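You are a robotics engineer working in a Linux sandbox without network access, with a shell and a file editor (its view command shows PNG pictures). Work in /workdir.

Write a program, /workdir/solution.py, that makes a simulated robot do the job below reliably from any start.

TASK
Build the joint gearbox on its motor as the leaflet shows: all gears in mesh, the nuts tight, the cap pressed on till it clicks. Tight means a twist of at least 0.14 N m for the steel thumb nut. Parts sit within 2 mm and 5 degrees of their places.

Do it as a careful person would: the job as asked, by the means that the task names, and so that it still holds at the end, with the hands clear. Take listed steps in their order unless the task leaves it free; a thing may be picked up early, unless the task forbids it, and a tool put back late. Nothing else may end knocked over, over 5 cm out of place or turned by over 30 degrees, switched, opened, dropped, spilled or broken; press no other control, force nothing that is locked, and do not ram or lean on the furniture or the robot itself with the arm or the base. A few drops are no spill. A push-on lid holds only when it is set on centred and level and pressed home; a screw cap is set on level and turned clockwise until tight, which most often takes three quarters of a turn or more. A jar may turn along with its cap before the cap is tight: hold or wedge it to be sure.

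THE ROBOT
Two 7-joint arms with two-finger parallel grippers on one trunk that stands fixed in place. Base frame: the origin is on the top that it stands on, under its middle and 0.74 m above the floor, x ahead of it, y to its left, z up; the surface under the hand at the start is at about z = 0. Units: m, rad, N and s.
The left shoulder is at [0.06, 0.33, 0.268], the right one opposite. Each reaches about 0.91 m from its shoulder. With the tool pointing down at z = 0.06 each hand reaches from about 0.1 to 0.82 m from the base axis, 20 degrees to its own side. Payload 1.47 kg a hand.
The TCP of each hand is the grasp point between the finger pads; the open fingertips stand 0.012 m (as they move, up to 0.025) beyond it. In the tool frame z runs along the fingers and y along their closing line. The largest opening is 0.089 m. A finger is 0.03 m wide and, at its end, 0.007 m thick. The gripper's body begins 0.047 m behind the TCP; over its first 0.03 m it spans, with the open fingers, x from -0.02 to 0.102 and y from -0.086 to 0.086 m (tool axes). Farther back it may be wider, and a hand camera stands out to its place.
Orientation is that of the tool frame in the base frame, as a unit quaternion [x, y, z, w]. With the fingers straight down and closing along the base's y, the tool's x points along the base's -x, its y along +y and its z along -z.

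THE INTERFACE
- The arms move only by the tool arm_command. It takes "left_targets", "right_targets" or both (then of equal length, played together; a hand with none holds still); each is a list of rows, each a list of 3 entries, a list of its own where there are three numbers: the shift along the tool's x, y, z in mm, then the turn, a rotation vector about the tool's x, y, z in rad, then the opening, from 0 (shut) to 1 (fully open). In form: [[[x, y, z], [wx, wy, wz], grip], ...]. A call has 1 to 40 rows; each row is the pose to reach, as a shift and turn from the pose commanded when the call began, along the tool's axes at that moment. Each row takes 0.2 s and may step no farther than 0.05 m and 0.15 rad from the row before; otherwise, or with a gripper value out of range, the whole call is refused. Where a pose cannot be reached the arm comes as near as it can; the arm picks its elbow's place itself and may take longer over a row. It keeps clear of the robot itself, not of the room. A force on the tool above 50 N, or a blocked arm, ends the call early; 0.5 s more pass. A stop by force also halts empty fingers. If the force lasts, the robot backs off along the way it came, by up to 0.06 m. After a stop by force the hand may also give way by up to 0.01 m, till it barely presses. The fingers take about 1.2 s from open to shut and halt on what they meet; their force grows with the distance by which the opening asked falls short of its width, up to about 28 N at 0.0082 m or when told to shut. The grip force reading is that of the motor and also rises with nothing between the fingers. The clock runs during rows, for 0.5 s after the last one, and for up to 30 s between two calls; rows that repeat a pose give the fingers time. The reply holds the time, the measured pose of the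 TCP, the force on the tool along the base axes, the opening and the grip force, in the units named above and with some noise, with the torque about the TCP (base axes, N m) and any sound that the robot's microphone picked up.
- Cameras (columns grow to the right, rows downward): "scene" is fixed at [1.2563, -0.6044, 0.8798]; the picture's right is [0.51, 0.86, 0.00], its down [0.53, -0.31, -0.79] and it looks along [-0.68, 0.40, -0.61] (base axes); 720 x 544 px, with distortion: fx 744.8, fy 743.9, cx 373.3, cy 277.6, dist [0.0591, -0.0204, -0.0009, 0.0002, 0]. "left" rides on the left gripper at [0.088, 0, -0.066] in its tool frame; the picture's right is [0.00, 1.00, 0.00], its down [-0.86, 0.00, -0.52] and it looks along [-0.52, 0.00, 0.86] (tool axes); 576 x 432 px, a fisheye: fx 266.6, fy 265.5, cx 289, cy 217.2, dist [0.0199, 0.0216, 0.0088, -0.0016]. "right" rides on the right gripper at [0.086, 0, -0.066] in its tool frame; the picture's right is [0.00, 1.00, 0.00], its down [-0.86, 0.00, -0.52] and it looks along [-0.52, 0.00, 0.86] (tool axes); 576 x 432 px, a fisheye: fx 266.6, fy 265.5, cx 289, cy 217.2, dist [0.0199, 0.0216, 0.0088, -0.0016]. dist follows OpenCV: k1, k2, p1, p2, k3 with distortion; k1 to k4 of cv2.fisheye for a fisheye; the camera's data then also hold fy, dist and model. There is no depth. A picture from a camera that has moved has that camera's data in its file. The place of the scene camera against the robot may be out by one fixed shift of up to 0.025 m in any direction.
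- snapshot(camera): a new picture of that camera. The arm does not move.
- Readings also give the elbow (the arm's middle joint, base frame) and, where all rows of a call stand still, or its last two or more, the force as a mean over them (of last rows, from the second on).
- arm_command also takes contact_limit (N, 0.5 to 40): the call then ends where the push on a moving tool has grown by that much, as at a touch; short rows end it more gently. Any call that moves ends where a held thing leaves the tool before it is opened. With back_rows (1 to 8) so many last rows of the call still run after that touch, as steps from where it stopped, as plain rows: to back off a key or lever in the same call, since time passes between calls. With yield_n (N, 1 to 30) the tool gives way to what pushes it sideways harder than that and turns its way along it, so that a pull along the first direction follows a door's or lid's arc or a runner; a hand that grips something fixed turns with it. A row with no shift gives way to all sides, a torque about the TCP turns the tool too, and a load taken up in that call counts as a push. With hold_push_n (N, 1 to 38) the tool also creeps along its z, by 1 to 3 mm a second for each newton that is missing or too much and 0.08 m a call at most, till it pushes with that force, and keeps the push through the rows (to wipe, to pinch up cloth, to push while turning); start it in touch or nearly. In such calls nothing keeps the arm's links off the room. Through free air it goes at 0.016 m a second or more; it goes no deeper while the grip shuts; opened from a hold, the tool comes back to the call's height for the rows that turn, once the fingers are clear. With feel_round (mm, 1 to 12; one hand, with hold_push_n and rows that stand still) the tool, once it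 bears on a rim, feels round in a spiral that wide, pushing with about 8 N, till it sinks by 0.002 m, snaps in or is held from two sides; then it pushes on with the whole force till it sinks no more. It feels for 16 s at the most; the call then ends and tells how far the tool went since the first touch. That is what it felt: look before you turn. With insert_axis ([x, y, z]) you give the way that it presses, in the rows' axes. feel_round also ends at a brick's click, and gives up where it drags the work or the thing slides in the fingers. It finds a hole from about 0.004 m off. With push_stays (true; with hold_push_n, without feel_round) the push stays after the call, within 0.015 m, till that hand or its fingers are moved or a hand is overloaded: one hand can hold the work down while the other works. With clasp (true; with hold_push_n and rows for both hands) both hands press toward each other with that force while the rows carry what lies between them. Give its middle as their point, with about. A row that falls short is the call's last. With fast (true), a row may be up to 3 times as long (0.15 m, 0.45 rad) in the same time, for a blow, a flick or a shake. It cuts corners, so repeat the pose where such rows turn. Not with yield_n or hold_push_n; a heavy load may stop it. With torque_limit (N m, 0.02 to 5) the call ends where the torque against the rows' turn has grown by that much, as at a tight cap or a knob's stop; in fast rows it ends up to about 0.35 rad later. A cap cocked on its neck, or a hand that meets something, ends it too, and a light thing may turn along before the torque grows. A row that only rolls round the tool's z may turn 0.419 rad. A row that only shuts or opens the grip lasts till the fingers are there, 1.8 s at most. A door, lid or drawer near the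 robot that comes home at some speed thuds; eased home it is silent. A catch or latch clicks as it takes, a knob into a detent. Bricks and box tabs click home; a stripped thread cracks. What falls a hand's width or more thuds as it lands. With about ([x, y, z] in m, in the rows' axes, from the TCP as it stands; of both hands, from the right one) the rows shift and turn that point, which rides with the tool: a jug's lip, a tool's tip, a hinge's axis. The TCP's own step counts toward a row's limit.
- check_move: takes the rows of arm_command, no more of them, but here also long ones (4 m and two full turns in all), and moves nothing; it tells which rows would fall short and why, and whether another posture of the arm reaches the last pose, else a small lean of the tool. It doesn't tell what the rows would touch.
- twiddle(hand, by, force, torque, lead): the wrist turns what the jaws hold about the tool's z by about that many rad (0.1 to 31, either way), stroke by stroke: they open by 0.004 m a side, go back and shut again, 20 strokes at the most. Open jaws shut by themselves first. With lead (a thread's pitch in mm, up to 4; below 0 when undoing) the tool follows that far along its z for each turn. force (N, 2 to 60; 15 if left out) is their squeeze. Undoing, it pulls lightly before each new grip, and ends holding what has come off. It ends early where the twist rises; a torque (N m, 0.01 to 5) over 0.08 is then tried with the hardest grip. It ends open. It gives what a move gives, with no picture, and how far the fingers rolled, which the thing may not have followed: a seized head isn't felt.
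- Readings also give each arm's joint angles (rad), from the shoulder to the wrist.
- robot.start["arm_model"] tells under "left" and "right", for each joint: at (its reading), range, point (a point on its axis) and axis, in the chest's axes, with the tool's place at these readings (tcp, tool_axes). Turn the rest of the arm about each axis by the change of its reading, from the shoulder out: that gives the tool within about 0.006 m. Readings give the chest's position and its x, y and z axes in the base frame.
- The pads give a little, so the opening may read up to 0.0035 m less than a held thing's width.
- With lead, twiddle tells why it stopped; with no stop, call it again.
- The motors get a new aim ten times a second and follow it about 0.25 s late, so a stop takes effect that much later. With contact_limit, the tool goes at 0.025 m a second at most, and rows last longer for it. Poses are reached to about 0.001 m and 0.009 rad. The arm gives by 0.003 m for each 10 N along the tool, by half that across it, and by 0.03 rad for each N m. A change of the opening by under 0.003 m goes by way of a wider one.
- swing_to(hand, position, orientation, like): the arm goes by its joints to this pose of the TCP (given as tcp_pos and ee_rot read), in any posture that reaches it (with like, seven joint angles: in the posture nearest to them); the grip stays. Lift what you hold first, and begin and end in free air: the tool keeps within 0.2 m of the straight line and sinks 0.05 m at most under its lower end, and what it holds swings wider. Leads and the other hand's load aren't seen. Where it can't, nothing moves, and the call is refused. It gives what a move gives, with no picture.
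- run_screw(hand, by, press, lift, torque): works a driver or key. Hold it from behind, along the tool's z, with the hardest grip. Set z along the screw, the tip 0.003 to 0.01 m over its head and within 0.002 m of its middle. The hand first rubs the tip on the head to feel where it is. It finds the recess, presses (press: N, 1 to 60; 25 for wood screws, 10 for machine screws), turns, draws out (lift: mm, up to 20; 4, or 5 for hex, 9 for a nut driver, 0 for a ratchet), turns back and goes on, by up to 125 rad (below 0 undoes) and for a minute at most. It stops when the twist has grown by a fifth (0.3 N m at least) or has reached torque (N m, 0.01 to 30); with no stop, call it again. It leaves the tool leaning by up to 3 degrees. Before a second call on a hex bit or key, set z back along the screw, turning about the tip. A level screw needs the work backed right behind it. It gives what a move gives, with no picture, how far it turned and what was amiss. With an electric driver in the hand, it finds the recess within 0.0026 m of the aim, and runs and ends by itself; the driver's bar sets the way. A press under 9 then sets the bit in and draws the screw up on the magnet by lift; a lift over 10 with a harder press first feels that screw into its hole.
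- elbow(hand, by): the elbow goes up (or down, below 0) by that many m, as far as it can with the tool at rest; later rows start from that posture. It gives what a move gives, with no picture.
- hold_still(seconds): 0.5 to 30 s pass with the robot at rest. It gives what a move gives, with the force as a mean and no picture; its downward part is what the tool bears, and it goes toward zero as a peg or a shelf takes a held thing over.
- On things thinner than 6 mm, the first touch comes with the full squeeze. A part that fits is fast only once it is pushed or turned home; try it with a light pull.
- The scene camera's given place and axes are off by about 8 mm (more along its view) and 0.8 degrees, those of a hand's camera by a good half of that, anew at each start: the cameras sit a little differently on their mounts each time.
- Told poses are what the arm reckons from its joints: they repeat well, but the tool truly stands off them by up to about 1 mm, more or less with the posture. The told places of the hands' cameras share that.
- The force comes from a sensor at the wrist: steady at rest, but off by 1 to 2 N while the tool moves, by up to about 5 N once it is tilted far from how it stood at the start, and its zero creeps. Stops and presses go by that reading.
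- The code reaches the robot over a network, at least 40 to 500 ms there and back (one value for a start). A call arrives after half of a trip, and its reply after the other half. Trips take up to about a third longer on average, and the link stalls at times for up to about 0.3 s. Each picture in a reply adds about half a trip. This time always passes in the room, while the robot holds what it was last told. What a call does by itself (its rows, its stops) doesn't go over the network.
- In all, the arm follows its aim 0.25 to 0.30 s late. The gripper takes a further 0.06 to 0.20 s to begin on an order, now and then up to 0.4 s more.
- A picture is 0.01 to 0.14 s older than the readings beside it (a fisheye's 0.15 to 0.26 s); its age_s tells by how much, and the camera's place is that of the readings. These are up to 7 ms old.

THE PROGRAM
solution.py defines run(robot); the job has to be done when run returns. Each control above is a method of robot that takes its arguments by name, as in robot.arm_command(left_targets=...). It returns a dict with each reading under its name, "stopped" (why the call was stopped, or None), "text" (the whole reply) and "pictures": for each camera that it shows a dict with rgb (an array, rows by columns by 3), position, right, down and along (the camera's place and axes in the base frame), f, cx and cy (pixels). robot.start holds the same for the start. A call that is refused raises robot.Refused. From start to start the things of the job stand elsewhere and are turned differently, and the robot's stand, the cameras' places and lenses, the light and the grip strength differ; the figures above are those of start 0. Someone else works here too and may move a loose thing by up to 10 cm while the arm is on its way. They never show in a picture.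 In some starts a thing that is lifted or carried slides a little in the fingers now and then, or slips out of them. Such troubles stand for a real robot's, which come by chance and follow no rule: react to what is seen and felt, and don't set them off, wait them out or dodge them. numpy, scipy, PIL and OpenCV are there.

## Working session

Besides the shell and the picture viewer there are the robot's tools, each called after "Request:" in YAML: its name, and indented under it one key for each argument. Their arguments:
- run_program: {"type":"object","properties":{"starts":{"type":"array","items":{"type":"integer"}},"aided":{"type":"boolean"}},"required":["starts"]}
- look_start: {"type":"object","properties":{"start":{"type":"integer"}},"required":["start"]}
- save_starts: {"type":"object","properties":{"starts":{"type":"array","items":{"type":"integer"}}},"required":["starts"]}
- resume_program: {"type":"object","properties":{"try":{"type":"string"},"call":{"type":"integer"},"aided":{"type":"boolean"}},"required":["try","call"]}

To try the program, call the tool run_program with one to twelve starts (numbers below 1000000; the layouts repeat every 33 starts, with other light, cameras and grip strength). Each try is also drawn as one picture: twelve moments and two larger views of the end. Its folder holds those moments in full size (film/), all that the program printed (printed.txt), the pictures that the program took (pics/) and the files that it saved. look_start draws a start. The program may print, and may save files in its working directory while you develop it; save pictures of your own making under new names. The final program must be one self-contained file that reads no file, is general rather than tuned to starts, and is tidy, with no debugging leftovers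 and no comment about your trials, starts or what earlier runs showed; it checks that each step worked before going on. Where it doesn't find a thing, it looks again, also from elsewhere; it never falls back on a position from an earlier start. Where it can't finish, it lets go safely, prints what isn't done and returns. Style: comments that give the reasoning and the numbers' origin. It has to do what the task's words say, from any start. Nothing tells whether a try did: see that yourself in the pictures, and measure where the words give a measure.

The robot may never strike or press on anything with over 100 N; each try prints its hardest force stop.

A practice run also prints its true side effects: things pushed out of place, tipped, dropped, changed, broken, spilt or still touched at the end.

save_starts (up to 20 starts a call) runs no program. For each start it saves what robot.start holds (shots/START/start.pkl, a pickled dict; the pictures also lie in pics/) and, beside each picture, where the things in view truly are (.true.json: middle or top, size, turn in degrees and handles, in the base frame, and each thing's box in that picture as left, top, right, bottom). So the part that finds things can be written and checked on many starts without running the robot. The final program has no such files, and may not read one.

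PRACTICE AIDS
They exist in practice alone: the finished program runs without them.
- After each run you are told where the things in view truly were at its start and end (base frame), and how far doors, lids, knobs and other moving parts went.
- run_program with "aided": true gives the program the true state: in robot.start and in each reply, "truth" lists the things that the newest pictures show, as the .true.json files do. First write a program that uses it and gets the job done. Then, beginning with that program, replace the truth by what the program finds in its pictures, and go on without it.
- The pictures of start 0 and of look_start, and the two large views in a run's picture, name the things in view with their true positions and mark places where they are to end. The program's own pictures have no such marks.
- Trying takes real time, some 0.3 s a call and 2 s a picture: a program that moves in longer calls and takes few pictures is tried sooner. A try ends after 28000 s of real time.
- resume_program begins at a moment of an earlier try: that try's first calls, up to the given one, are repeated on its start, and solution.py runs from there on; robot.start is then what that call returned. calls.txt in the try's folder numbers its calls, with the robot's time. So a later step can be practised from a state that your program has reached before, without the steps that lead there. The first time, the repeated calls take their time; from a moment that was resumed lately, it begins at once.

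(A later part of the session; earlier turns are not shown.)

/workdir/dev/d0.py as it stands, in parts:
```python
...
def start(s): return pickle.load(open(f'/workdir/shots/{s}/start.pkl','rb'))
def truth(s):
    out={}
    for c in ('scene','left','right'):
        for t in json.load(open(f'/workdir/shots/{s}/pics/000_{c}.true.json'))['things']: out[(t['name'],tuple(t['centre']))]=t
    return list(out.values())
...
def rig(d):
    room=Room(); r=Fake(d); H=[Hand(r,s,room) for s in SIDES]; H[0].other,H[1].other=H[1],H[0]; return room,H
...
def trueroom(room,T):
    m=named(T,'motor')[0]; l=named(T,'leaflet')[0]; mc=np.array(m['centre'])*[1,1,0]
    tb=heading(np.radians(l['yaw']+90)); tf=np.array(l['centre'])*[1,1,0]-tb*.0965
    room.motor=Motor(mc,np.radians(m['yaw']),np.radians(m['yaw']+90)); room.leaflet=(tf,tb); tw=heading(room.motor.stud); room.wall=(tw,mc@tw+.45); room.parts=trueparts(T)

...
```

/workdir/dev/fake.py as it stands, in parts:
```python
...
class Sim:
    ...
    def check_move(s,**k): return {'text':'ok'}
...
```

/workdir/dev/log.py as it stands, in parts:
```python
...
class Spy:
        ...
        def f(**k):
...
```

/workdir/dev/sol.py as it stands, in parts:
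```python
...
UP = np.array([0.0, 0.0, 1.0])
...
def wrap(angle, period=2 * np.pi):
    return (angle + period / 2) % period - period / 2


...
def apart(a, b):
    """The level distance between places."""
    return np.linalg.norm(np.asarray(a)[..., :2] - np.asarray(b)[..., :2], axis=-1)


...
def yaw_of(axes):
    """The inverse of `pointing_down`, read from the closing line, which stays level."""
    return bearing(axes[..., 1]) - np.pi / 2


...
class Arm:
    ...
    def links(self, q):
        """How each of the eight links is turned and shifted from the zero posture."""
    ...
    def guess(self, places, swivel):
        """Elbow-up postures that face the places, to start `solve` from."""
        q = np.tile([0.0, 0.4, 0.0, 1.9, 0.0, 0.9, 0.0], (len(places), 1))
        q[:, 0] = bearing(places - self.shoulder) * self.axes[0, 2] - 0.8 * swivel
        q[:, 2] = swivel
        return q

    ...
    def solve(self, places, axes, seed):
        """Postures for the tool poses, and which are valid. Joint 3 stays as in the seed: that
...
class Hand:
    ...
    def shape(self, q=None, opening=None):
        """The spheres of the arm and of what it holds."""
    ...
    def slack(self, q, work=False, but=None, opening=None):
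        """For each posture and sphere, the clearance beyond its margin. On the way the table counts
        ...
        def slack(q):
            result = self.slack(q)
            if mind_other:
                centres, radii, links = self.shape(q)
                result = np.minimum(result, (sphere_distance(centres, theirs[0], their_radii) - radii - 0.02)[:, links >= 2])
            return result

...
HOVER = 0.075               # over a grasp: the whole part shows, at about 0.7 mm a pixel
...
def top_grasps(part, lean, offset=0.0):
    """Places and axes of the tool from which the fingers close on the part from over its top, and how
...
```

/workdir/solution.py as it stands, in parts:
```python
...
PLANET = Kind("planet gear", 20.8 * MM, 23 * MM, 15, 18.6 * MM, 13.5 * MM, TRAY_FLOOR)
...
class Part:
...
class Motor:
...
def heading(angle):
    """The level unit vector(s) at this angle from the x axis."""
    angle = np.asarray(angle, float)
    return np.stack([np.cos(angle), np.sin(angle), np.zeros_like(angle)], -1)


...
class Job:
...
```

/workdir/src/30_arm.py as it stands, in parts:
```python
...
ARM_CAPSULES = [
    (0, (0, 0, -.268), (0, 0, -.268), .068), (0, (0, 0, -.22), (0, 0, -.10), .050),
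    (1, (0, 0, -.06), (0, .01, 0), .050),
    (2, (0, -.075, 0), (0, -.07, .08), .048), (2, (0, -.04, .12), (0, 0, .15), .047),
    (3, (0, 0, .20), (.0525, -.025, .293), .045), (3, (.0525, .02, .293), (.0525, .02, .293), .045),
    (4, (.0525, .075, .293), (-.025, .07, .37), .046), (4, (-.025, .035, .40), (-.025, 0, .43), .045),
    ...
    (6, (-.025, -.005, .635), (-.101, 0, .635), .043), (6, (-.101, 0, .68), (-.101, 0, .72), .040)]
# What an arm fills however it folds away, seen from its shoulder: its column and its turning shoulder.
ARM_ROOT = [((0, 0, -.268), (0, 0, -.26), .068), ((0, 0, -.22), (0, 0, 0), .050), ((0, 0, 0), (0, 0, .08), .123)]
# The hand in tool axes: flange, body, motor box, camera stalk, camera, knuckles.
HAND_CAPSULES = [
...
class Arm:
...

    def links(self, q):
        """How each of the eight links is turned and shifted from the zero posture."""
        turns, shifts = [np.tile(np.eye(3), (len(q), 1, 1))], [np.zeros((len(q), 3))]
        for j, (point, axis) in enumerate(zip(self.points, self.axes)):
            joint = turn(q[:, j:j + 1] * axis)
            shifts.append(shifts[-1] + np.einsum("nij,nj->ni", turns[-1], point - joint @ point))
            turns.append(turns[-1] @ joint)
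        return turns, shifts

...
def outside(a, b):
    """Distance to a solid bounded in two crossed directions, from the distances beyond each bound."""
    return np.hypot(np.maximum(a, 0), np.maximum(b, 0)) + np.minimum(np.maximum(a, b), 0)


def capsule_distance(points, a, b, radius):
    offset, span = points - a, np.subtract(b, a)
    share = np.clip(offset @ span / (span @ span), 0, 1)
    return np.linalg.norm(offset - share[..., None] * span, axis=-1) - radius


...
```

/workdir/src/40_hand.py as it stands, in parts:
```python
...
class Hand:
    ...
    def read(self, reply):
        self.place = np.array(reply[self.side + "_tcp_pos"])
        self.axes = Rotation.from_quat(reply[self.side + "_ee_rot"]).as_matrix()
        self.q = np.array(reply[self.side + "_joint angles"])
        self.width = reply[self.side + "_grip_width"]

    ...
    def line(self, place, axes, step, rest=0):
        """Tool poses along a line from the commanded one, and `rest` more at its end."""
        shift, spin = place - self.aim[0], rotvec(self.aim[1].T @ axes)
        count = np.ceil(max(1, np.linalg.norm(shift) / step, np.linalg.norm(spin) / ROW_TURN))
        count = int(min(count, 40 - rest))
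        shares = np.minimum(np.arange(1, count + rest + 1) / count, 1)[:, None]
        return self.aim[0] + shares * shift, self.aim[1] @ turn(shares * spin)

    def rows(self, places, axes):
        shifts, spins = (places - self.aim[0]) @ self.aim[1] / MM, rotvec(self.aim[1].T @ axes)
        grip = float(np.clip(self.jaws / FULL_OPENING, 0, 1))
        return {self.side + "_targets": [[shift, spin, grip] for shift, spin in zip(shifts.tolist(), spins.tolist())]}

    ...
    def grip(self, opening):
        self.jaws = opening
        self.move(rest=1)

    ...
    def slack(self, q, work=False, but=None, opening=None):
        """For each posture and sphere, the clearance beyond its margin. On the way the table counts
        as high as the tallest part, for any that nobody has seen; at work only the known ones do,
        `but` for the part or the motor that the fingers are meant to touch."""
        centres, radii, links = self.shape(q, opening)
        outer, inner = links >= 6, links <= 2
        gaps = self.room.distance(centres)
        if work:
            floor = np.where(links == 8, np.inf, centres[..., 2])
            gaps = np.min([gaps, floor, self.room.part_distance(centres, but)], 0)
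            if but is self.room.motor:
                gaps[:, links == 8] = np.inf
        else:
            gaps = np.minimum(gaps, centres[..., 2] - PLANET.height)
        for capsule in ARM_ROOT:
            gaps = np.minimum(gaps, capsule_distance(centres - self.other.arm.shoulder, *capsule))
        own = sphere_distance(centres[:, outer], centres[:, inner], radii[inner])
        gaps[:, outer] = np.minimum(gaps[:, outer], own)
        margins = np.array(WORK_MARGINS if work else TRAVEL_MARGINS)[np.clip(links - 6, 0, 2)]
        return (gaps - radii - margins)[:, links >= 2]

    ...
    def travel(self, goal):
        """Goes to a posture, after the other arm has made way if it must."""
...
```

```bash
cd /workdir/dev; cat > g12.py <<'E'
from d0 import *
sol.note=lambda *a:None
for st,xy in ((23,(.161,.365)),(26,(.159,.332))):
    d=start(st); room,H=rig(d); trueroom(room,truth(st)); room.doubt=.003
    p=min(room.parts,key=lambda p:apart(p.place,xy)); print(st,p.kind.name,p.place); room.parts=[p]
    h=H[0]
    for lean in (-.5,-.7,-.85,-1.,.45,.6):
        places,axes,w=top_grasps(p,lean)
        for sw in (0,.6,-.6,1.2,-1.2,1.7,-1.7):
            up,g1=h.arm.solve(places+UP*HOVER,axes,h.arm.guess(places,np.full(len(places),sw)))
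            lo,g2=h.arm.solve(places,axes,up)
            s1=h.slack(up,True,None,w+.014); s2=h.slack(lo,True,p,w+.014); links=h.shape()[2]; links=links[links>=2]
            s=np.minimum(s1,s2).min(1); ok=g1&g2&(s>-.008)
            if ok.any(): print(' lean',lean,'sw',sw,*['%d:%.0f(q4 %.2f q7 %.1f)'%(np.degrees(wrap(yaw_of(axes[i]))),s[i]*1000,lo[i,3],lo[i,6]) for i in np.flatnonzero(ok)])
E
OMP_NUM_THREADS=1 python g12.py
```

```text
23 planet gear [0.161 0.365 0.   ]
 lean -0.5 sw 1.2 3:-8(q4 3.02 q7 2.5)
 lean -0.7 sw 0.6 -42:16(q4 3.01 q7 2.8) -27:16(q4 2.95 q7 2.9)
 lean -0.7 sw -0.6 63:16(q4 2.95 q7 -2.9) 78:16(q4 3.00 q7 -2.8)
 lean -0.7 sw 1.2 -42:9(q4 3.01 q7 2.5) -27:7(q4 2.95 q7 2.6) -12:8(q4 2.91 q7 2.7) 3:-7(q4 2.88 q7 2.8)
 lean -0.7 sw -1.2 63:16(q4 2.94 q7 -2.6) 78:16(q4 3.00 q7 -2.5) 3:12(q4 2.87 q7 -2.9) 17:11(q4 2.87 q7 -2.9) 32:12(q4 2.88 q7 -2.8) 47:15(q4 2.90 q7 -2.7)
 lean -0.85 sw 0.6 -72:3(q4 3.03 q7 2.9) -57:17(q4 2.95 q7 2.9)
 lean -0.85 sw -0.6 93:18(q4 2.94 q7 -2.9) 108:6(q4 3.02 q7 -2.9)
 lean -0.85 sw 1.2 -57:17(q4 2.96 q7 2.8) -42:18(q4 2.89 q7 2.9)
 lean -0.85 sw -1.2 78:18(q4 2.88 q7 -2.9) 93:18(q4 2.95 q7 -2.8) 108:6(q4 3.03 q7 -2.6)
 lean -0.85 sw 1.7 78:18(q4 2.88 q7 -2.8) 47:-4(q4 2.76 q7 2.9)
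 lean -0.85 sw -1.7 -57:14(q4 2.96 q7 2.6) -42:-6(q4 2.89 q7 2.8) -12:21(q4 2.77 q7 -2.9)
 lean -1.0 sw 1.2 -42:20(q4 2.72 q7 -2.9) -27:20(q4 2.66 q7 -2.8) -12:18(q4 2.62 q7 -2.7)
 lean -1.0 sw -1.2 63:20(q4 2.65 q7 2.8) 78:20(q4 2.71 q7 2.9)
 lean 0.6 sw 0 152:14(q4 3.03 q7 -0.2) 167:16(q4 3.00 q7 -0.1) -177:20(q4 2.98 q7 -0.1) -162:23(q4 2.97 q7 -0.0) -147:20(q4 2.97 q7 0.1) -132:17(q4 2.99 q7 0.1) -117:14(q4 3.03 q7 0.2)
 lean 0.6 sw 0.6 152:14(q4 3.04 q7 -0.4) 167:16(q4 3.00 q7 -0.3) -177:20(q4 2.97 q7 -0.2) -162:23(q4 2.96 q7 -0.2) -147:20(q4 2.97 q7 -0.1) -132:17(q4 2.98 q7 -0.1) -117:14(q4 3.01 q7 -0.0)
 lean 0.6 sw -0.6 152:14(q4 3.02 q7 -0.0) 167:16(q4 2.99 q7 0.0) -177:20(q4 2.97 q7 0.1) -162:23(q4 2.96 q7 0.2) -147:20(q4 2.97 q7 0.2) -132:17(q4 2.99 q7 0.3) -117:14(q4 3.03 q7 0.4)
 lean 0.6 sw 1.2 -177:12(q4 2.95 q7 -0.5) -162:7(q4 2.94 q7 -0.5) -147:2(q4 2.94 q7 -0.4) -132:-4(q4 2.95 q7 -0.3)
 lean 0.6 sw -1.2 137:15(q4 3.01 q7 0.2) 152:14(q4 2.98 q7 0.3) 167:16(q4 2.95 q7 0.3) -177:20(q4 2.94 q7 0.4) -162:23(q4 2.94 q7 0.5) -147:20(q4 2.95 q7 0.5) -132:17(q4 2.97 q7 0.6) -117:14(q4 3.01 q7 0.7)
26 planet gear [0.159 0.332 0.   ]
 lean -0.7 sw 0.6 -59:9(q4 3.03 q7 2.8) -44:9(q4 2.97 q7 2.9) -28:11(q4 2.94 q7 2.9)
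 lean -0.7 sw -0.6 31:10(q4 2.94 q7 -2.9) 45:9(q4 2.97 q7 -2.9) 60:9(q4 3.02 q7 -2.8)
 lean -0.7 sw 1.2 -59:6(q4 3.02 q7 2.5) -44:9(q4 2.97 q7 2.6) -28:5(q4 2.93 q7 2.7)
 lean -0.7 sw -1.2 31:7(q4 2.93 q7 -2.7) 45:9(q4 2.97 q7 -2.6) 60:9(q4 3.02 q7 -2.5) -59:9(q4 2.97 q7 -2.9) -44:8(q4 2.93 q7 -2.9) -28:5(q4 2.91 q7 -2.9) -14:4(q4 2.89 q7 -2.9) 0:4(q4 2.89 q7 -2.8) 15:5(q4 2.90 q7 -2.8)
 lean -0.85 sw 0.6 -74:10(q4 2.96 q7 2.9)
 lean -0.85 sw -0.6 76:10(q4 2.96 q7 -2.9) 90:-1(q4 3.04 q7 -2.9)
 lean -0.85 sw 1.2 -74:10(q4 2.97 q7 2.8) -59:11(q4 2.90 q7 2.9)
 lean -0.85 sw -1.2 60:11(q4 2.90 q7 -2.9) 76:10(q4 2.97 q7 -2.8)
 lean -0.85 sw 1.7 45:5(q4 2.85 q7 -2.9) 60:11(q4 2.90 q7 -2.7) 76:10(q4 2.97 q7 -2.6)
 lean -0.85 sw -1.7 -74:10(q4 2.97 q7 2.5) -59:11(q4 2.91 q7 2.7) -44:12(q4 2.85 q7 2.9) -14:-2(q4 2.77 q7 -2.9) 0:23(q4 2.77 q7 -2.8) 15:19(q4 2.78 q7 -2.9)
 lean -1.0 sw 1.2 -59:3(q4 2.74 q7 -2.9) -28:1(q4 2.64 q7 -2.7)
 lean -1.0 sw -1.2 31:18(q4 2.64 q7 2.7) 45:15(q4 2.68 q7 2.8) 60:13(q4 2.74 q7 2.9)
 lean 0.6 sw 0 150:9(q4 3.02 q7 -0.1) 165:13(q4 3.00 q7 -0.1) -179:18(q4 2.99 q7 -0.0) -164:13(q4 3.00 q7 0.1) -149:9(q4 3.02 q7 0.1)
 lean 0.6 sw 0.6 150:9(q4 3.02 q7 -0.3) 165:13(q4 3.00 q7 -0.2) -179:18(q4 2.99 q7 -0.2) -164:13(q4 2.99 q7 -0.1) -149:9(q4 3.01 q7 -0.1) -134:7(q4 3.04 q7 -0.0)
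 lean 0.6 sw -0.6 136:7(q4 3.04 q7 0.0) 150:9(q4 3.01 q7 0.1) 165:13(q4 2.99 q7 0.1) -179:18(q4 2.99 q7 0.2) -164:13(q4 3.00 q7 0.2) -149:9(q4 3.02 q7 0.3)
 lean 0.6 sw 1.2 136:3(q4 3.04 q7 -0.7) 150:6(q4 3.00 q7 -0.7) -179:-8(q4 2.96 q7 -0.5) -164:-5(q4 2.96 q7 -0.4)
 lean 0.6 sw -1.2 121:7(q4 3.03 q7 0.3) 136:7(q4 2.99 q7 0.3) 150:9(q4 2.97 q7 0.4) 165:13(q4 2.96 q7 0.4) -179:18(q4 2.96 q7 0.5) -164:13(q4 2.97 q7 0.6) -149:9(q4 3.00 q7 0.6) -134:7(q4 3.03 q7 0.7)
```

```bash
cd /workdir; python - <<'E'
p='src/30_arm.py'; s=open(p).read()
s=s.replace('''# What an arm fills however it folds away, seen from its shoulder: its column and its turning shoulder.
ARM_ROOT = [((0, 0, -.268), (0, 0, -.26), .068), ((0, 0, -.22), (0, 0, 0), .050), ((0, 0, 0), (0, 0, .08), .123)]
''','')
s=s.replace('''    def links(self, q):''','''    def root_distance(self, points):
        """From each point to what the arm fills however it folds away: the foot of its column, the
        column and the disc that its shoulder sweeps (see ARM_CAPSULES)."""
        radial, z = apart(points, self.shoulder), points[..., 2] - self.shoulder[2]
        return np.min([np.hypot(radial, z + 0.268) - 0.07, outside(radial, z) - 0.05,
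                       outside(radial - 0.075, np.abs(z - 0.04) - 0.04) - 0.048], 0)

    def links(self, q):''')
open(p,'w').write(s)
p='src/40_hand.py'; s=open(p).read()
s=s.replace('''        for capsule in ARM_ROOT:
            gaps = np.minimum(gaps, capsule_distance(centres - self.other.arm.shoulder, *capsule))
''','''        gaps = np.minimum(gaps, self.other.arm.root_distance(centres))
''')
open(p,'w').write(s)
E
cat > /tmp/e3.py <<'E'

def run(robot):
    np.set_printoptions(precision=2, suppress=True, linewidth=200)
    global note
    note = lambda *a: None
    job = Job(robot); room = job.room; T = robot.start["truth"]
    m = [t for t in T if "motor" in t["name"]][0]; l = [t for t in T if "leaflet" in t["name"]][0]
    mc = np.array(m["centre"]) * [1, 1, 0]; tb = heading(np.radians(l["yaw"] + 90))
    room.motor = Motor(mc, np.radians(m["yaw"]), 0.); room.leaflet = (np.array(l["centre"]) * [1, 1, 0] - tb * .0965, tb); tw = heading(np.radians(m["yaw"] + 90)); room.wall = (tw, mc @ tw + .45); room.doubt = .003
    p = Part(PLANET, np.array([.159, .332, 0]) if mc[1] > .15 else np.array([.161, .365, 0]), 0.); room.parts = [p]
    for h in job.hands: h.grip(.0326)
    for h, leans, sws in ((job.hands[1], (.6, .45, -.7), (0.,)), (job.hands[0], (-.7, -.85, -1., .6), (0., 1.2, -1.2, 1.7, -1.7))):
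      for lean in leans:
        places, axes, w = top_grasps(p, lean)
        for sw in sws:
            up, g1 = h.arm.solve(places + UP * HOVER, axes, h.arm.guess(places, np.full(len(places), sw)))
            lo, g2 = h.arm.solve(places, axes, up)
            s = np.minimum(h.slack(up, True, None, w + .014), h.slack(lo, True, p, w + .014)).min(1)
            ok = np.flatnonzero(g1 & g2 & (s > 0))
            for i in ok[np.argsort(lo[ok, 3] - 10 * s[ok])][:2]:
                tag = "%s lean %.2f yaw %d slack %.0f" % (h.side, lean, np.degrees(wrap(yaw_of(axes[i]))), s[i] * 1000)
                try: h.travel(up[i])
                except Trouble as e:
                    print(tag, up[i], "TRAVEL", str(e)[-40:]); continue
                t = robot.check_move(**h.rows(*h.line(places[i], axes[i], 0.025)))["text"]
                print(tag, up[i], "q4 %.2f d %.2f" % (lo[i, 3], np.abs(lo[i] - up[i]).max()), t[:22], t[26:100])
E
cat src/[0-9]*.py /tmp/e3.py > solution.py
```

```text
(no output)
```

Request:
run_program:
  starts: [26,23]
  aided: true

```text
start 26: the program ran to its end; ended at 68 s after 63 calls; force stops 0; side effects: none; picture: runs/032_start26/film.png
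truly, at the start (base frame, m): ring gear middle [0.359, 0.391, 0.009], turned -172.0 degrees; planet gear middle [0.159, 0.332, 0.012], turned 31.0 degrees; planet gear middle [0.187, 0.204, 0.012], turned -26.0 degrees; planet gear middle [0.203, 0.11, 0.012], turned 88.0 degrees; sun gear middle [0.202, 0.466, 0.012], turned -58.0 degrees; carrier plate middle [0.333, -0.054, 0.017], turned -74.0 degrees; steel thumb nut middle [0.113, 0.118, 0.007], turned 168.0 degrees; steel thumb nut middle [0.424, 0.041, 0.007], turned -22.0 degrees; steel thumb nut middle [0.205, -0.2, 0.007], turned 32.0 degrees; shaft cap middle [0.269, 0.046, 0.011], turned 151.0 degrees; gearbox leaflet middle [0.608, 0.117, 0.133], turned -85.0 degrees; joint motor middle [0.33, 0.17, 0.047], turned -90.0 degrees; round wooden block middle [0.326, -0.056, 0.007], turned -176.0 degrees
truly, at the end (base frame, m): ring gear middle [0.359, 0.391, 0.009], turned -172.0 degrees; planet gear middle [0.159, 0.332, 0.012], turned 31.0 degrees; planet gear middle [0.187, 0.204, 0.012], turned -26.0 degrees; planet gear middle [0.203, 0.11, 0.012], turned 88.0 degrees; sun gear middle [0.202, 0.466, 0.012], turned -58.0 degrees; carrier plate middle [0.333, -0.054, 0.017], turned -74.0 degrees; steel thumb nut middle [0.113, 0.118, 0.007], turned 168.0 degrees; steel thumb nut middle [0.424, 0.041, 0.007], turned -22.0 degrees; steel thumb nut middle [0.205, -0.2, 0.007], turned 32.0 degrees; shaft cap middle [0.269, 0.046, 0.011], turned 151.0 degrees; joint motor middle [0.33, 0.17, 0.047], turned -90.0 degrees; round wooden block middle [0.326, -0.056, 0.007], turned -176.0 degrees
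  1.2   2.93  0.3   1.48  2.19] TRAVEL ve: it found no way there; nothing moved
left lean -0.85 yaw 59 slack 11 [ 0.36 -0.84 -1.2   2.86 -0.27  1.49 -2.32] TRAVEL ve: it found no way there; nothing moved
left lean -0.85 yaw 75 slack 10 [ 0.11 -0.95 -1.2   2.92 -0.3   1.48 -2.21] TRAVEL ve: it found no way there; nothing moved
left lean -0.85 yaw 59 slack 11 [-2.62  1.39  1.7   2.81 -0.59  1.72 -1.88] TRAVEL no free way was found for the left arm
left lean -0.85 yaw 45 slack 4 [-2.37  1.35  1.7   2.76 -0.59  1.76 -1.96] TRAVEL no free way was found for the left arm
left lean -0.85 yaw 0 slack 23 [ 1.73  1.4  -1.7   2.66  0.67  1.97  2.1 ] q4 2.76 d 4.91 every row is in reach 
left lean -0.85 yaw 15 slack 19 [ 1.51  1.63 -1.7   2.63  0.73  2.17  2.01] q4 2.78 d 4.87 left hand would fall s : row 1, 2, 3 (row 1: the arm would meet the robot's body; short by 0.008 
left lean -1.00 yaw -30 slack 0 [-0.82 -0.23  1.2   2.68 -0.01  1.52  2.88] TRAVEL no free way was found for the left arm
left lean -1.00 yaw -59 slack 4 [-0.4  -0.45  1.2   2.79  0.    1.47  2.65] TRAVEL no free way was found for the left arm
left lean -1.00 yaw 30 slack 18 [ 0.81 -0.22 -1.2   2.68  0.01  1.53 -2.9 ] q4 2.64 d 5.61 left hand would fall s : row 1, 2, 3, 4 (row 1: the arm would meet the robot's body; short by 0.0
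left lean -1.00 yaw 45 slack 15 [ 0.61 -0.31 -1.2   2.72  0.02  1.5  -2.79] q4 2.68 d 5.59 left hand would fall s : row 1, 2, 3 (row 1: the arm would meet the robot's body; short by 0.019 
left lean 0.60 yaw -180 slack 18 [-0.01 -0.6   0.    2.92 -0.01  1.43 -0.01] q4 2.99 d 0.37 left hand would fall s : row 1, 2, 3, 4 (row 1: the arm would meet the robot's body; short by 0.0
left lean 0.60 yaw -165 slack 13 [-0.16 -0.61  0.    2.92  0.06  1.43  0.07] q4 3.00 d 0.38 left hand would fall s : row 1, 2, 3, 4 (row 1: the arm would meet the robot's body; short by 0.0
left lean 0.60 yaw 149 slack 9 [-0.8  -1.38  1.2   2.88  0.63  1.76 -1.11] TRAVEL ve: it found no way there; nothing moved
left lean 0.60 yaw 135 slack 2 [-0.6  -1.42  1.2   2.92  0.62  1.73 -1.21] TRAVEL ve: it found no way there; nothing moved
left lean 0.60 yaw -180 slack 18 [ 1.15 -1.37 -1.2   2.84 -0.69  1.87  0.92] q4 2.96 d 0.74 left hand would fall s : row 1, 2, 3 (row 1: the arm would meet the robot's body; short by 0.013 
left lean 0.60 yaw 164 slack 13 [ 1.33 -1.42 -1.2   2.83 -0.73  1.96  0.86] q4 2.96 d 0.77 left hand would fall s : row 1, 2, 3, 4 (row 1: the arm would meet the robot's body; short by 0.0

start 23: the program ran to its end; ended at 86 s after 55 calls; force stops 0; side effects: none; picture: runs/032_start23/film.png
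truly, at the start (base frame, m): ring gear middle [0.392, 0.445, 0.009], turned -166.0 degrees; planet gear middle [0.161, 0.365, 0.012], turned 63.0 degrees; planet gear middle [0.44, 0.004, 0.012], turned -53.0 degrees; planet gear middle [0.367, 0.306, 0.012], turned -78.0 degrees; sun gear middle [0.443, 0.181, 0.012], turned 98.0 degrees; carrier plate middle [0.289, -0.069, 0.017], turned -91.0 degrees; steel thumb nut middle [0.218, -0.241, 0.007], turned -56.0 degrees; steel thumb nut middle [0.319, 0.011, 0.007], turned -6.0 degrees; steel thumb nut middle [0.479, -0.166, 0.007], turned 44.0 degrees; shaft cap middle [0.087, 0.039, 0.011], turned -160.0 degrees; gearbox leaflet middle [0.594, 0.205, 0.133], turned -92.0 degrees; joint motor middle [0.33, 0.12, 0.047], turned -90.0 degrees; round wooden block middle [0.282, -0.069, 0.007], turned 167.0 degrees
truly, at the end (base frame, m): ring gear middle [0.392, 0.445, 0.009], turned -166.0 degrees; planet gear middle [0.161, 0.365, 0.012], turned 63.0 degrees; planet gear middle [0.44, 0.004, 0.012], turned -53.0 degrees; planet gear middle [0.367, 0.306, 0.012], turned -78.0 degrees; sun gear middle [0.443, 0.181, 0.012], turned 98.0 degrees; carrier plate middle [0.289, -0.069, 0.017], turned -91.0 degrees; steel thumb nut middle [0.218, -0.241, 0.007], turned -56.0 degrees; steel thumb nut middle [0.319, 0.011, 0.007], turned -6.0 degrees; steel thumb nut middle [0.479, -0.166, 0.007], turned 44.0 degrees; shaft cap middle [0.087, 0.039, 0.011], turned -160.0 degrees; joint motor middle [0.33, 0.12, 0.047], turned -90.0 degrees; round wooden block middle [0.282, -0.069, 0.007], turned 167.0 degrees
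 2, 3 (row 1: the arm would meet the robot's body; short by 0.008 
left lean -0.85 yaw -45 slack 18 [-0.66 -0.84  1.2   2.87  0.25  1.46  2.29] q4 2.90 d 0.68 left hand would fall s : row 1, 2, 3, 4 (row 1: the arm would meet the robot's body; short by 0.0
left lean -0.85 yaw -59 slack 15 [-0.41 -0.96  1.2   2.94  0.28  1.45  2.17] q4 2.98 d 0.67 left hand would fall s : row 1, 2, 3, 4 (row 1: the arm would meet the robot's body; short by 0.0
left lean -0.85 yaw 90 slack 18 [-0.11 -0.89 -1.2   2.9  -0.26  1.45 -2.24] q4 2.93 d 0.68 left hand would fall s : row 1, 2, 3 (row 1: the arm would meet the robot's body; short by 0.014 
left lean -0.85 yaw 104 slack 10 [-0.38 -1.02 -1.2   2.97 -0.3   1.46 -2.12] TRAVEL ve: it found no way there; nothing moved
left lean -0.85 yaw 75 slack 18 [-2.85  1.35  1.7   2.79 -0.57  1.69 -1.91] TRAVEL no free way was found for the left arm
left lean -0.85 yaw -59 slack 17 [ 2.59  1.43 -1.7   2.9   0.58  1.66  1.79] TRAVEL no free way was found for the left arm
left lean -0.85 yaw -45 slack 6 [ 2.32  1.37 -1.7   2.83  0.57  1.68  1.87] TRAVEL no free way was found for the left arm
left lean -1.00 yaw -15 slack 19 [-1.11 -0.19  1.2   2.67 -0.05  1.52  2.9 ] q4 2.62 d 5.62 every row is in reach 
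left lean -1.00 yaw -30 slack 20 [-0.91 -0.3   1.2   2.72 -0.05  1.49  2.78] q4 2.67 d 5.59 left hand would fall s : row 2, 3, 4 (row 2: the arm would meet the robot's body; short by 0.016 
left lean -1.00 yaw 59 slack 20 [ 0.36 -0.23 -1.2   2.69  0.06  1.51 -2.85] q4 2.64 d 5.61 every row is in reach 
left lean -1.00 yaw 75 slack 20 [ 0.15 -0.35 -1.2   2.75  0.05  1.47 -2.72] q4 2.70 d 5.57 left hand would fall s : row 1, 2, 3 (row 1: the arm would meet the robot's body; short by 0.005 
left lean 0.60 yaw -165 slack 23 [-0.29 -0.57  0.    2.89 -0.02  1.41 -0.02] q4 2.97 d 0.36 every row is in reach 
left lean 0.60 yaw -150 slack 21 [-0.44 -0.57  0.    2.9   0.05  1.41  0.06] q4 2.97 d 0.36 every row is in reach 
left lean 0.60 yaw -180 slack 13 [-1.28 -1.3   1.2   2.84  0.64  1.75 -1.01] q4 2.96 d 0.70 left hand would fall s : row 1, 2, 3, 4 (row 1: the arm would meet the robot's body; short by 0.0
left lean 0.60 yaw -165 slack 8 [-1.46 -1.3   1.2   2.82  0.67  1.81 -0.91] q4 2.94 d 0.72 every row is in reach 
left lean 0.60 yaw -165 slack 23 [ 0.88 -1.32 -1.2   2.81 -0.69  1.85  0.87] q4 2.94 d 0.73 every row is in reach 
left lean 0.60 yaw -150 slack 21 [ 0.71 -1.3  -1.2   2.83 -0.65  1.78  0.95] q4 2.95 d 0.71 every row is in reach
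```

```bash
cd /workdir; ls; ls src dev; wc -l src/*; head -60 runs/032_start26/printed.txt; echo ------; head -60 runs/032_start23/printed.txt
```

```text
dev
pics
runs
shots
solution.py
src
start0
dev:
arm0.py
arm1.py
arm2.py
ba.py
base0.py
c1.py
c2.py
c3.py
cases.py
d0.py
f2.py
f3.py
fake.py
final.sh
g1.py
g10.py
g11.py
g12.py
g2.py
g3.py
g4.py
g5.py
g6.py
g7.py
g8.py
g9.py
inj.sh
layouts.py
lib0.py
log.pkl
log.py
m1.py
m2.py
meas.py
mk.sh
mont.py
mount0.npy
q1.py
q10.py
q11.py
q12.py
q13.py
q14.py
q15.py
q16.py
q2.py
q3.py
q4.py
q5.py
q6.py
q7.py
q8.py
q9.py
r1.py
r2.py
r3.py
s1.py
sol.py
src_v1
src_v2
src_v3
t1.py
t2.py
t3.py
t4.py
t5.py
t5h.py
t6.py
t7.py
t8.py
v1.py
v3.py
v4.py
v5.py
v6.py
x0.npy
x1.py
x2.py
x3.py
xh.py

src:
10_head.py
20_camera.py
30_arm.py
40_hand.py
50_vision.py
55_tumbled.py
60_job.py
   218 src/10_head.py
   109 src/20_camera.py
   205 src/30_arm.py
   327 src/40_hand.py
   335 src/50_vision.py
   121 src/55_tumbled.py
   717 src/60_job.py
  2032 total
left lean -0.70 yaw -30 slack 6 [-0.78 -1.09  1.2   2.84  0.5   1.63  2.22] TRAVEL ve: it found no way there; nothing moved
left lean -0.70 yaw -45 slack 9 [-0.58 -1.15  1.2   2.88  0.49  1.61  2.12] TRAVEL ve: it found no way there; nothing moved
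left lean -0.70 yaw -30 slack 5 [ 1.48 -1.15 -1.2   2.8  -0.68  1.86 -2.51] TRAVEL ve: it found no way there; nothing moved
left lean -0.70 yaw -45 slack 8 [ 1.66 -1.25 -1.2   2.82 -0.74  1.97 -2.53] TRAVEL ve: it found no way there; nothing moved
left lean -0.85 yaw -59 slack 11 [-0.36 -0.86  1.2   2.87  0.27  1.48  2.3 ] TRAVEL ve: it found no way there; nothing moved
left lean -0.85 yaw -75 slack 10 [-0.11 -0.97  1.2   2.93  0.3   1.48  2.19] TRAVEL ve: it found no way there; nothing moved
left lean -0.85 yaw 59 slack 11 [ 0.36 -0.84 -1.2   2.86 -0.27  1.49 -2.32] TRAVEL ve: it found no way there; nothing moved
left lean -0.85 yaw 75 slack 10 [ 0.11 -0.95 -1.2   2.92 -0.3   1.48 -2.21] TRAVEL ve: it found no way there; nothing moved
left lean -0.85 yaw 59 slack 11 [-2.62  1.39  1.7   2.81 -0.59  1.72 -1.88] TRAVEL no free way was found for the left arm
left lean -0.85 yaw 45 slack 4 [-2.37  1.35  1.7   2.76 -0.59  1.76 -1.96] TRAVEL no free way was found for the left arm
left lean -0.85 yaw 0 slack 23 [ 1.73  1.4  -1.7   2.66  0.67  1.97  2.1 ] q4 2.76 d 4.91 every row is in reach 
left lean -0.85 yaw 15 slack 19 [ 1.51  1.63 -1.7   2.63  0.73  2.17  2.01] q4 2.78 d 4.87 left hand would fall s : row 1, 2, 3 (row 1: the arm would meet the robot's body; short by 0.008 
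left lean -1.00 yaw -30 slack 0 [-0.82 -0.23  1.2   2.68 -0.01  1.52  2.88] TRAVEL no free way was found for the left arm
left lean -1.00 yaw -59 slack 4 [-0.4  -0.45  1.2   2.79  0.    1.47  2.65] TRAVEL no free way was found for the left arm
left lean -1.00 yaw 30 slack 18 [ 0.81 -0.22 -1.2   2.68  0.01  1.53 -2.9 ] q4 2.64 d 5.61 left hand would fall s : row 1, 2, 3, 4 (row 1: the arm would meet the robot's body; short by 0.0
left lean -1.00 yaw 45 slack 15 [ 0.61 -0.31 -1.2   2.72  0.02  1.5  -2.79] q4 2.68 d 5.59 left hand would fall s : row 1, 2, 3 (row 1: the arm would meet the robot's body; short by 0.019 
left lean 0.60 yaw -180 slack 18 [-0.01 -0.6   0.    2.92 -0.01  1.43 -0.01] q4 2.99 d 0.37 left hand would fall s : row 1, 2, 3, 4 (row 1: the arm would meet the robot's body; short by 0.0
left lean 0.60 yaw -165 slack 13 [-0.16 -0.61  0.    2.92  0.06  1.43  0.07] q4 3.00 d 0.38 left hand would fall s : row 1, 2, 3, 4 (row 1: the arm would meet the robot's body; short by 0.0
left lean 0.60 yaw 149 slack 9 [-0.8  -1.38  1.2   2.88  0.63  1.76 -1.11] TRAVEL ve: it found no way there; nothing moved
left lean 0.60 yaw 135 slack 2 [-0.6  -1.42  1.2   2.92  0.62  1.73 -1.21] TRAVEL ve: it found no way there; nothing moved
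left lean 0.60 yaw -180 slack 18 [ 1.15 -1.37 -1.2   2.84 -0.69  1.87  0.92] q4 2.96 d 0.74 left hand would fall s : row 1, 2, 3 (row 1: the arm would meet the robot's body; short by 0.013 
left lean 0.60 yaw 164 slack 13 [ 1.33 -1.42 -1.2   2.83 -0.73  1.96  0.86] q4 2.96 d 0.77 left hand would fall s : row 1, 2, 3, 4 (row 1: the arm would meet the robot's body; short by 0.0
------
left lean -0.70 yaw -15 slack 11 [-1.08 -1.05  1.2   2.83  0.48  1.59  2.22] q4 2.92 d 0.65 left hand would fall s : row 1, 2, 3 (row 1: the arm would meet the robot's body; short by 0.011 
left lean -0.70 yaw -30 slack 7 [-0.88 -1.12  1.2   2.88  0.47  1.57  2.11] q4 2.96 d 0.65 left hand would fall s : row 1, 2, 3 (row 1: the arm would meet the robot's body; short by 0.014 
left lean -0.70 yaw 15 slack 11 [ 0.87 -1.   -1.2   2.77 -0.56  1.7  -2.46] q4 2.87 d 0.67 every row is in reach 
left lean -0.70 yaw 0 slack 12 [ 1.03 -1.03 -1.2   2.77 -0.62  1.76 -2.52] q4 2.87 d 0.69 left hand would fall s : row 1, 2, 3 (row 1: the arm would meet the robot's body; short by 0.008 
left lean -0.85 yaw -45 slack 18 [-0.66 -0.84  1.2   2.87  0.25  1.46  2.29] q4 2.90 d 0.68 left hand would fall s : row 1, 2, 3, 4 (row 1: the arm would meet the robot's body; short by 0.0
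left lean -0.85 yaw -59 slack 15 [-0.41 -0.96  1.2   2.94  0.28  1.45  2.17] q4 2.98 d 0.67 left hand would fall s : row 1, 2, 3, 4 (row 1: the arm would meet the robot's body; short by 0.0
left lean -0.85 yaw 90 slack 18 [-0.11 -0.89 -1.2   2.9  -0.26  1.45 -2.24] q4 2.93 d 0.68 left hand would fall s : row 1, 2, 3 (row 1: the arm would meet the robot's body; short by 0.014 
left lean -0.85 yaw 104 slack 10 [-0.38 -1.02 -1.2   2.97 -0.3   1.46 -2.12] TRAVEL ve: it found no way there; nothing moved
left lean -0.85 yaw 75 slack 18 [-2.85  1.35  1.7   2.79 -0.57  1.69 -1.91] TRAVEL no free way was found for the left arm
left lean -0.85 yaw -59 slack 17 [ 2.59  1.43 -1.7   2.9   0.58  1.66  1.79] TRAVEL no free way was found for the left arm
left lean -0.85 yaw -45 slack 6 [ 2.32  1.37 -1.7   2.83  0.57  1.68  1.87] TRAVEL no free way was found for the left arm
left lean -1.00 yaw -15 slack 19 [-1.11 -0.19  1.2   2.67 -0.05  1.52  2.9 ] q4 2.62 d 5.62 every row is in reach 
left lean -1.00 yaw -30 slack 20 [-0.91 -0.3   1.2   2.72 -0.05  1.49  2.78] q4 2.67 d 5.59 left hand would fall s : row 2, 3, 4 (row 2: the arm would meet the robot's body; short by 0.016 
left lean -1.00 yaw 59 slack 20 [ 0.36 -0.23 -1.2   2.69  0.06  1.51 -2.85] q4 2.64 d 5.61 every row is in reach 
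left lean -1.00 yaw 75 slack 20 [ 0.15 -0.35 -1.2   2.75  0.05  1.47 -2.72] q4 2.70 d 5.57 left hand would fall s : row 1, 2, 3 (row 1: the arm would meet the robot's body; short by 0.005 
left lean 0.60 yaw -165 slack 23 [-0.29 -0.57  0.    2.89 -0.02  1.41 -0.02] q4 2.97 d 0.36 every row is in reach 
left lean 0.60 yaw -150 slack 21 [-0.44 -0.57  0.    2.9   0.05  1.41  0.06] q4 2.97 d 0.36 every row is in reach 
left lean 0.60 yaw -180 slack 13 [-1.28 -1.3   1.2   2.84  0.64  1.75 -1.01] q4 2.96 d 0.70 left hand would fall s : row 1, 2, 3, 4 (row 1: the arm would meet the robot's body; short by 0.0
left lean 0.60 yaw -165 slack 8 [-1.46 -1.3   1.2   2.82  0.67  1.81 -0.91] q4 2.94 d 0.72 every row is in reach 
left lean 0.60 yaw -165 slack 23 [ 0.88 -1.32 -1.2   2.81 -0.69  1.85  0.87] q4 2.94 d 0.73 every row is in reach 
left lean 0.60 yaw -150 slack 21 [ 0.71 -1.3  -1.2   2.83 -0.65  1.78  0.95] q4 2.95 d 0.71 every row is in reach 
```

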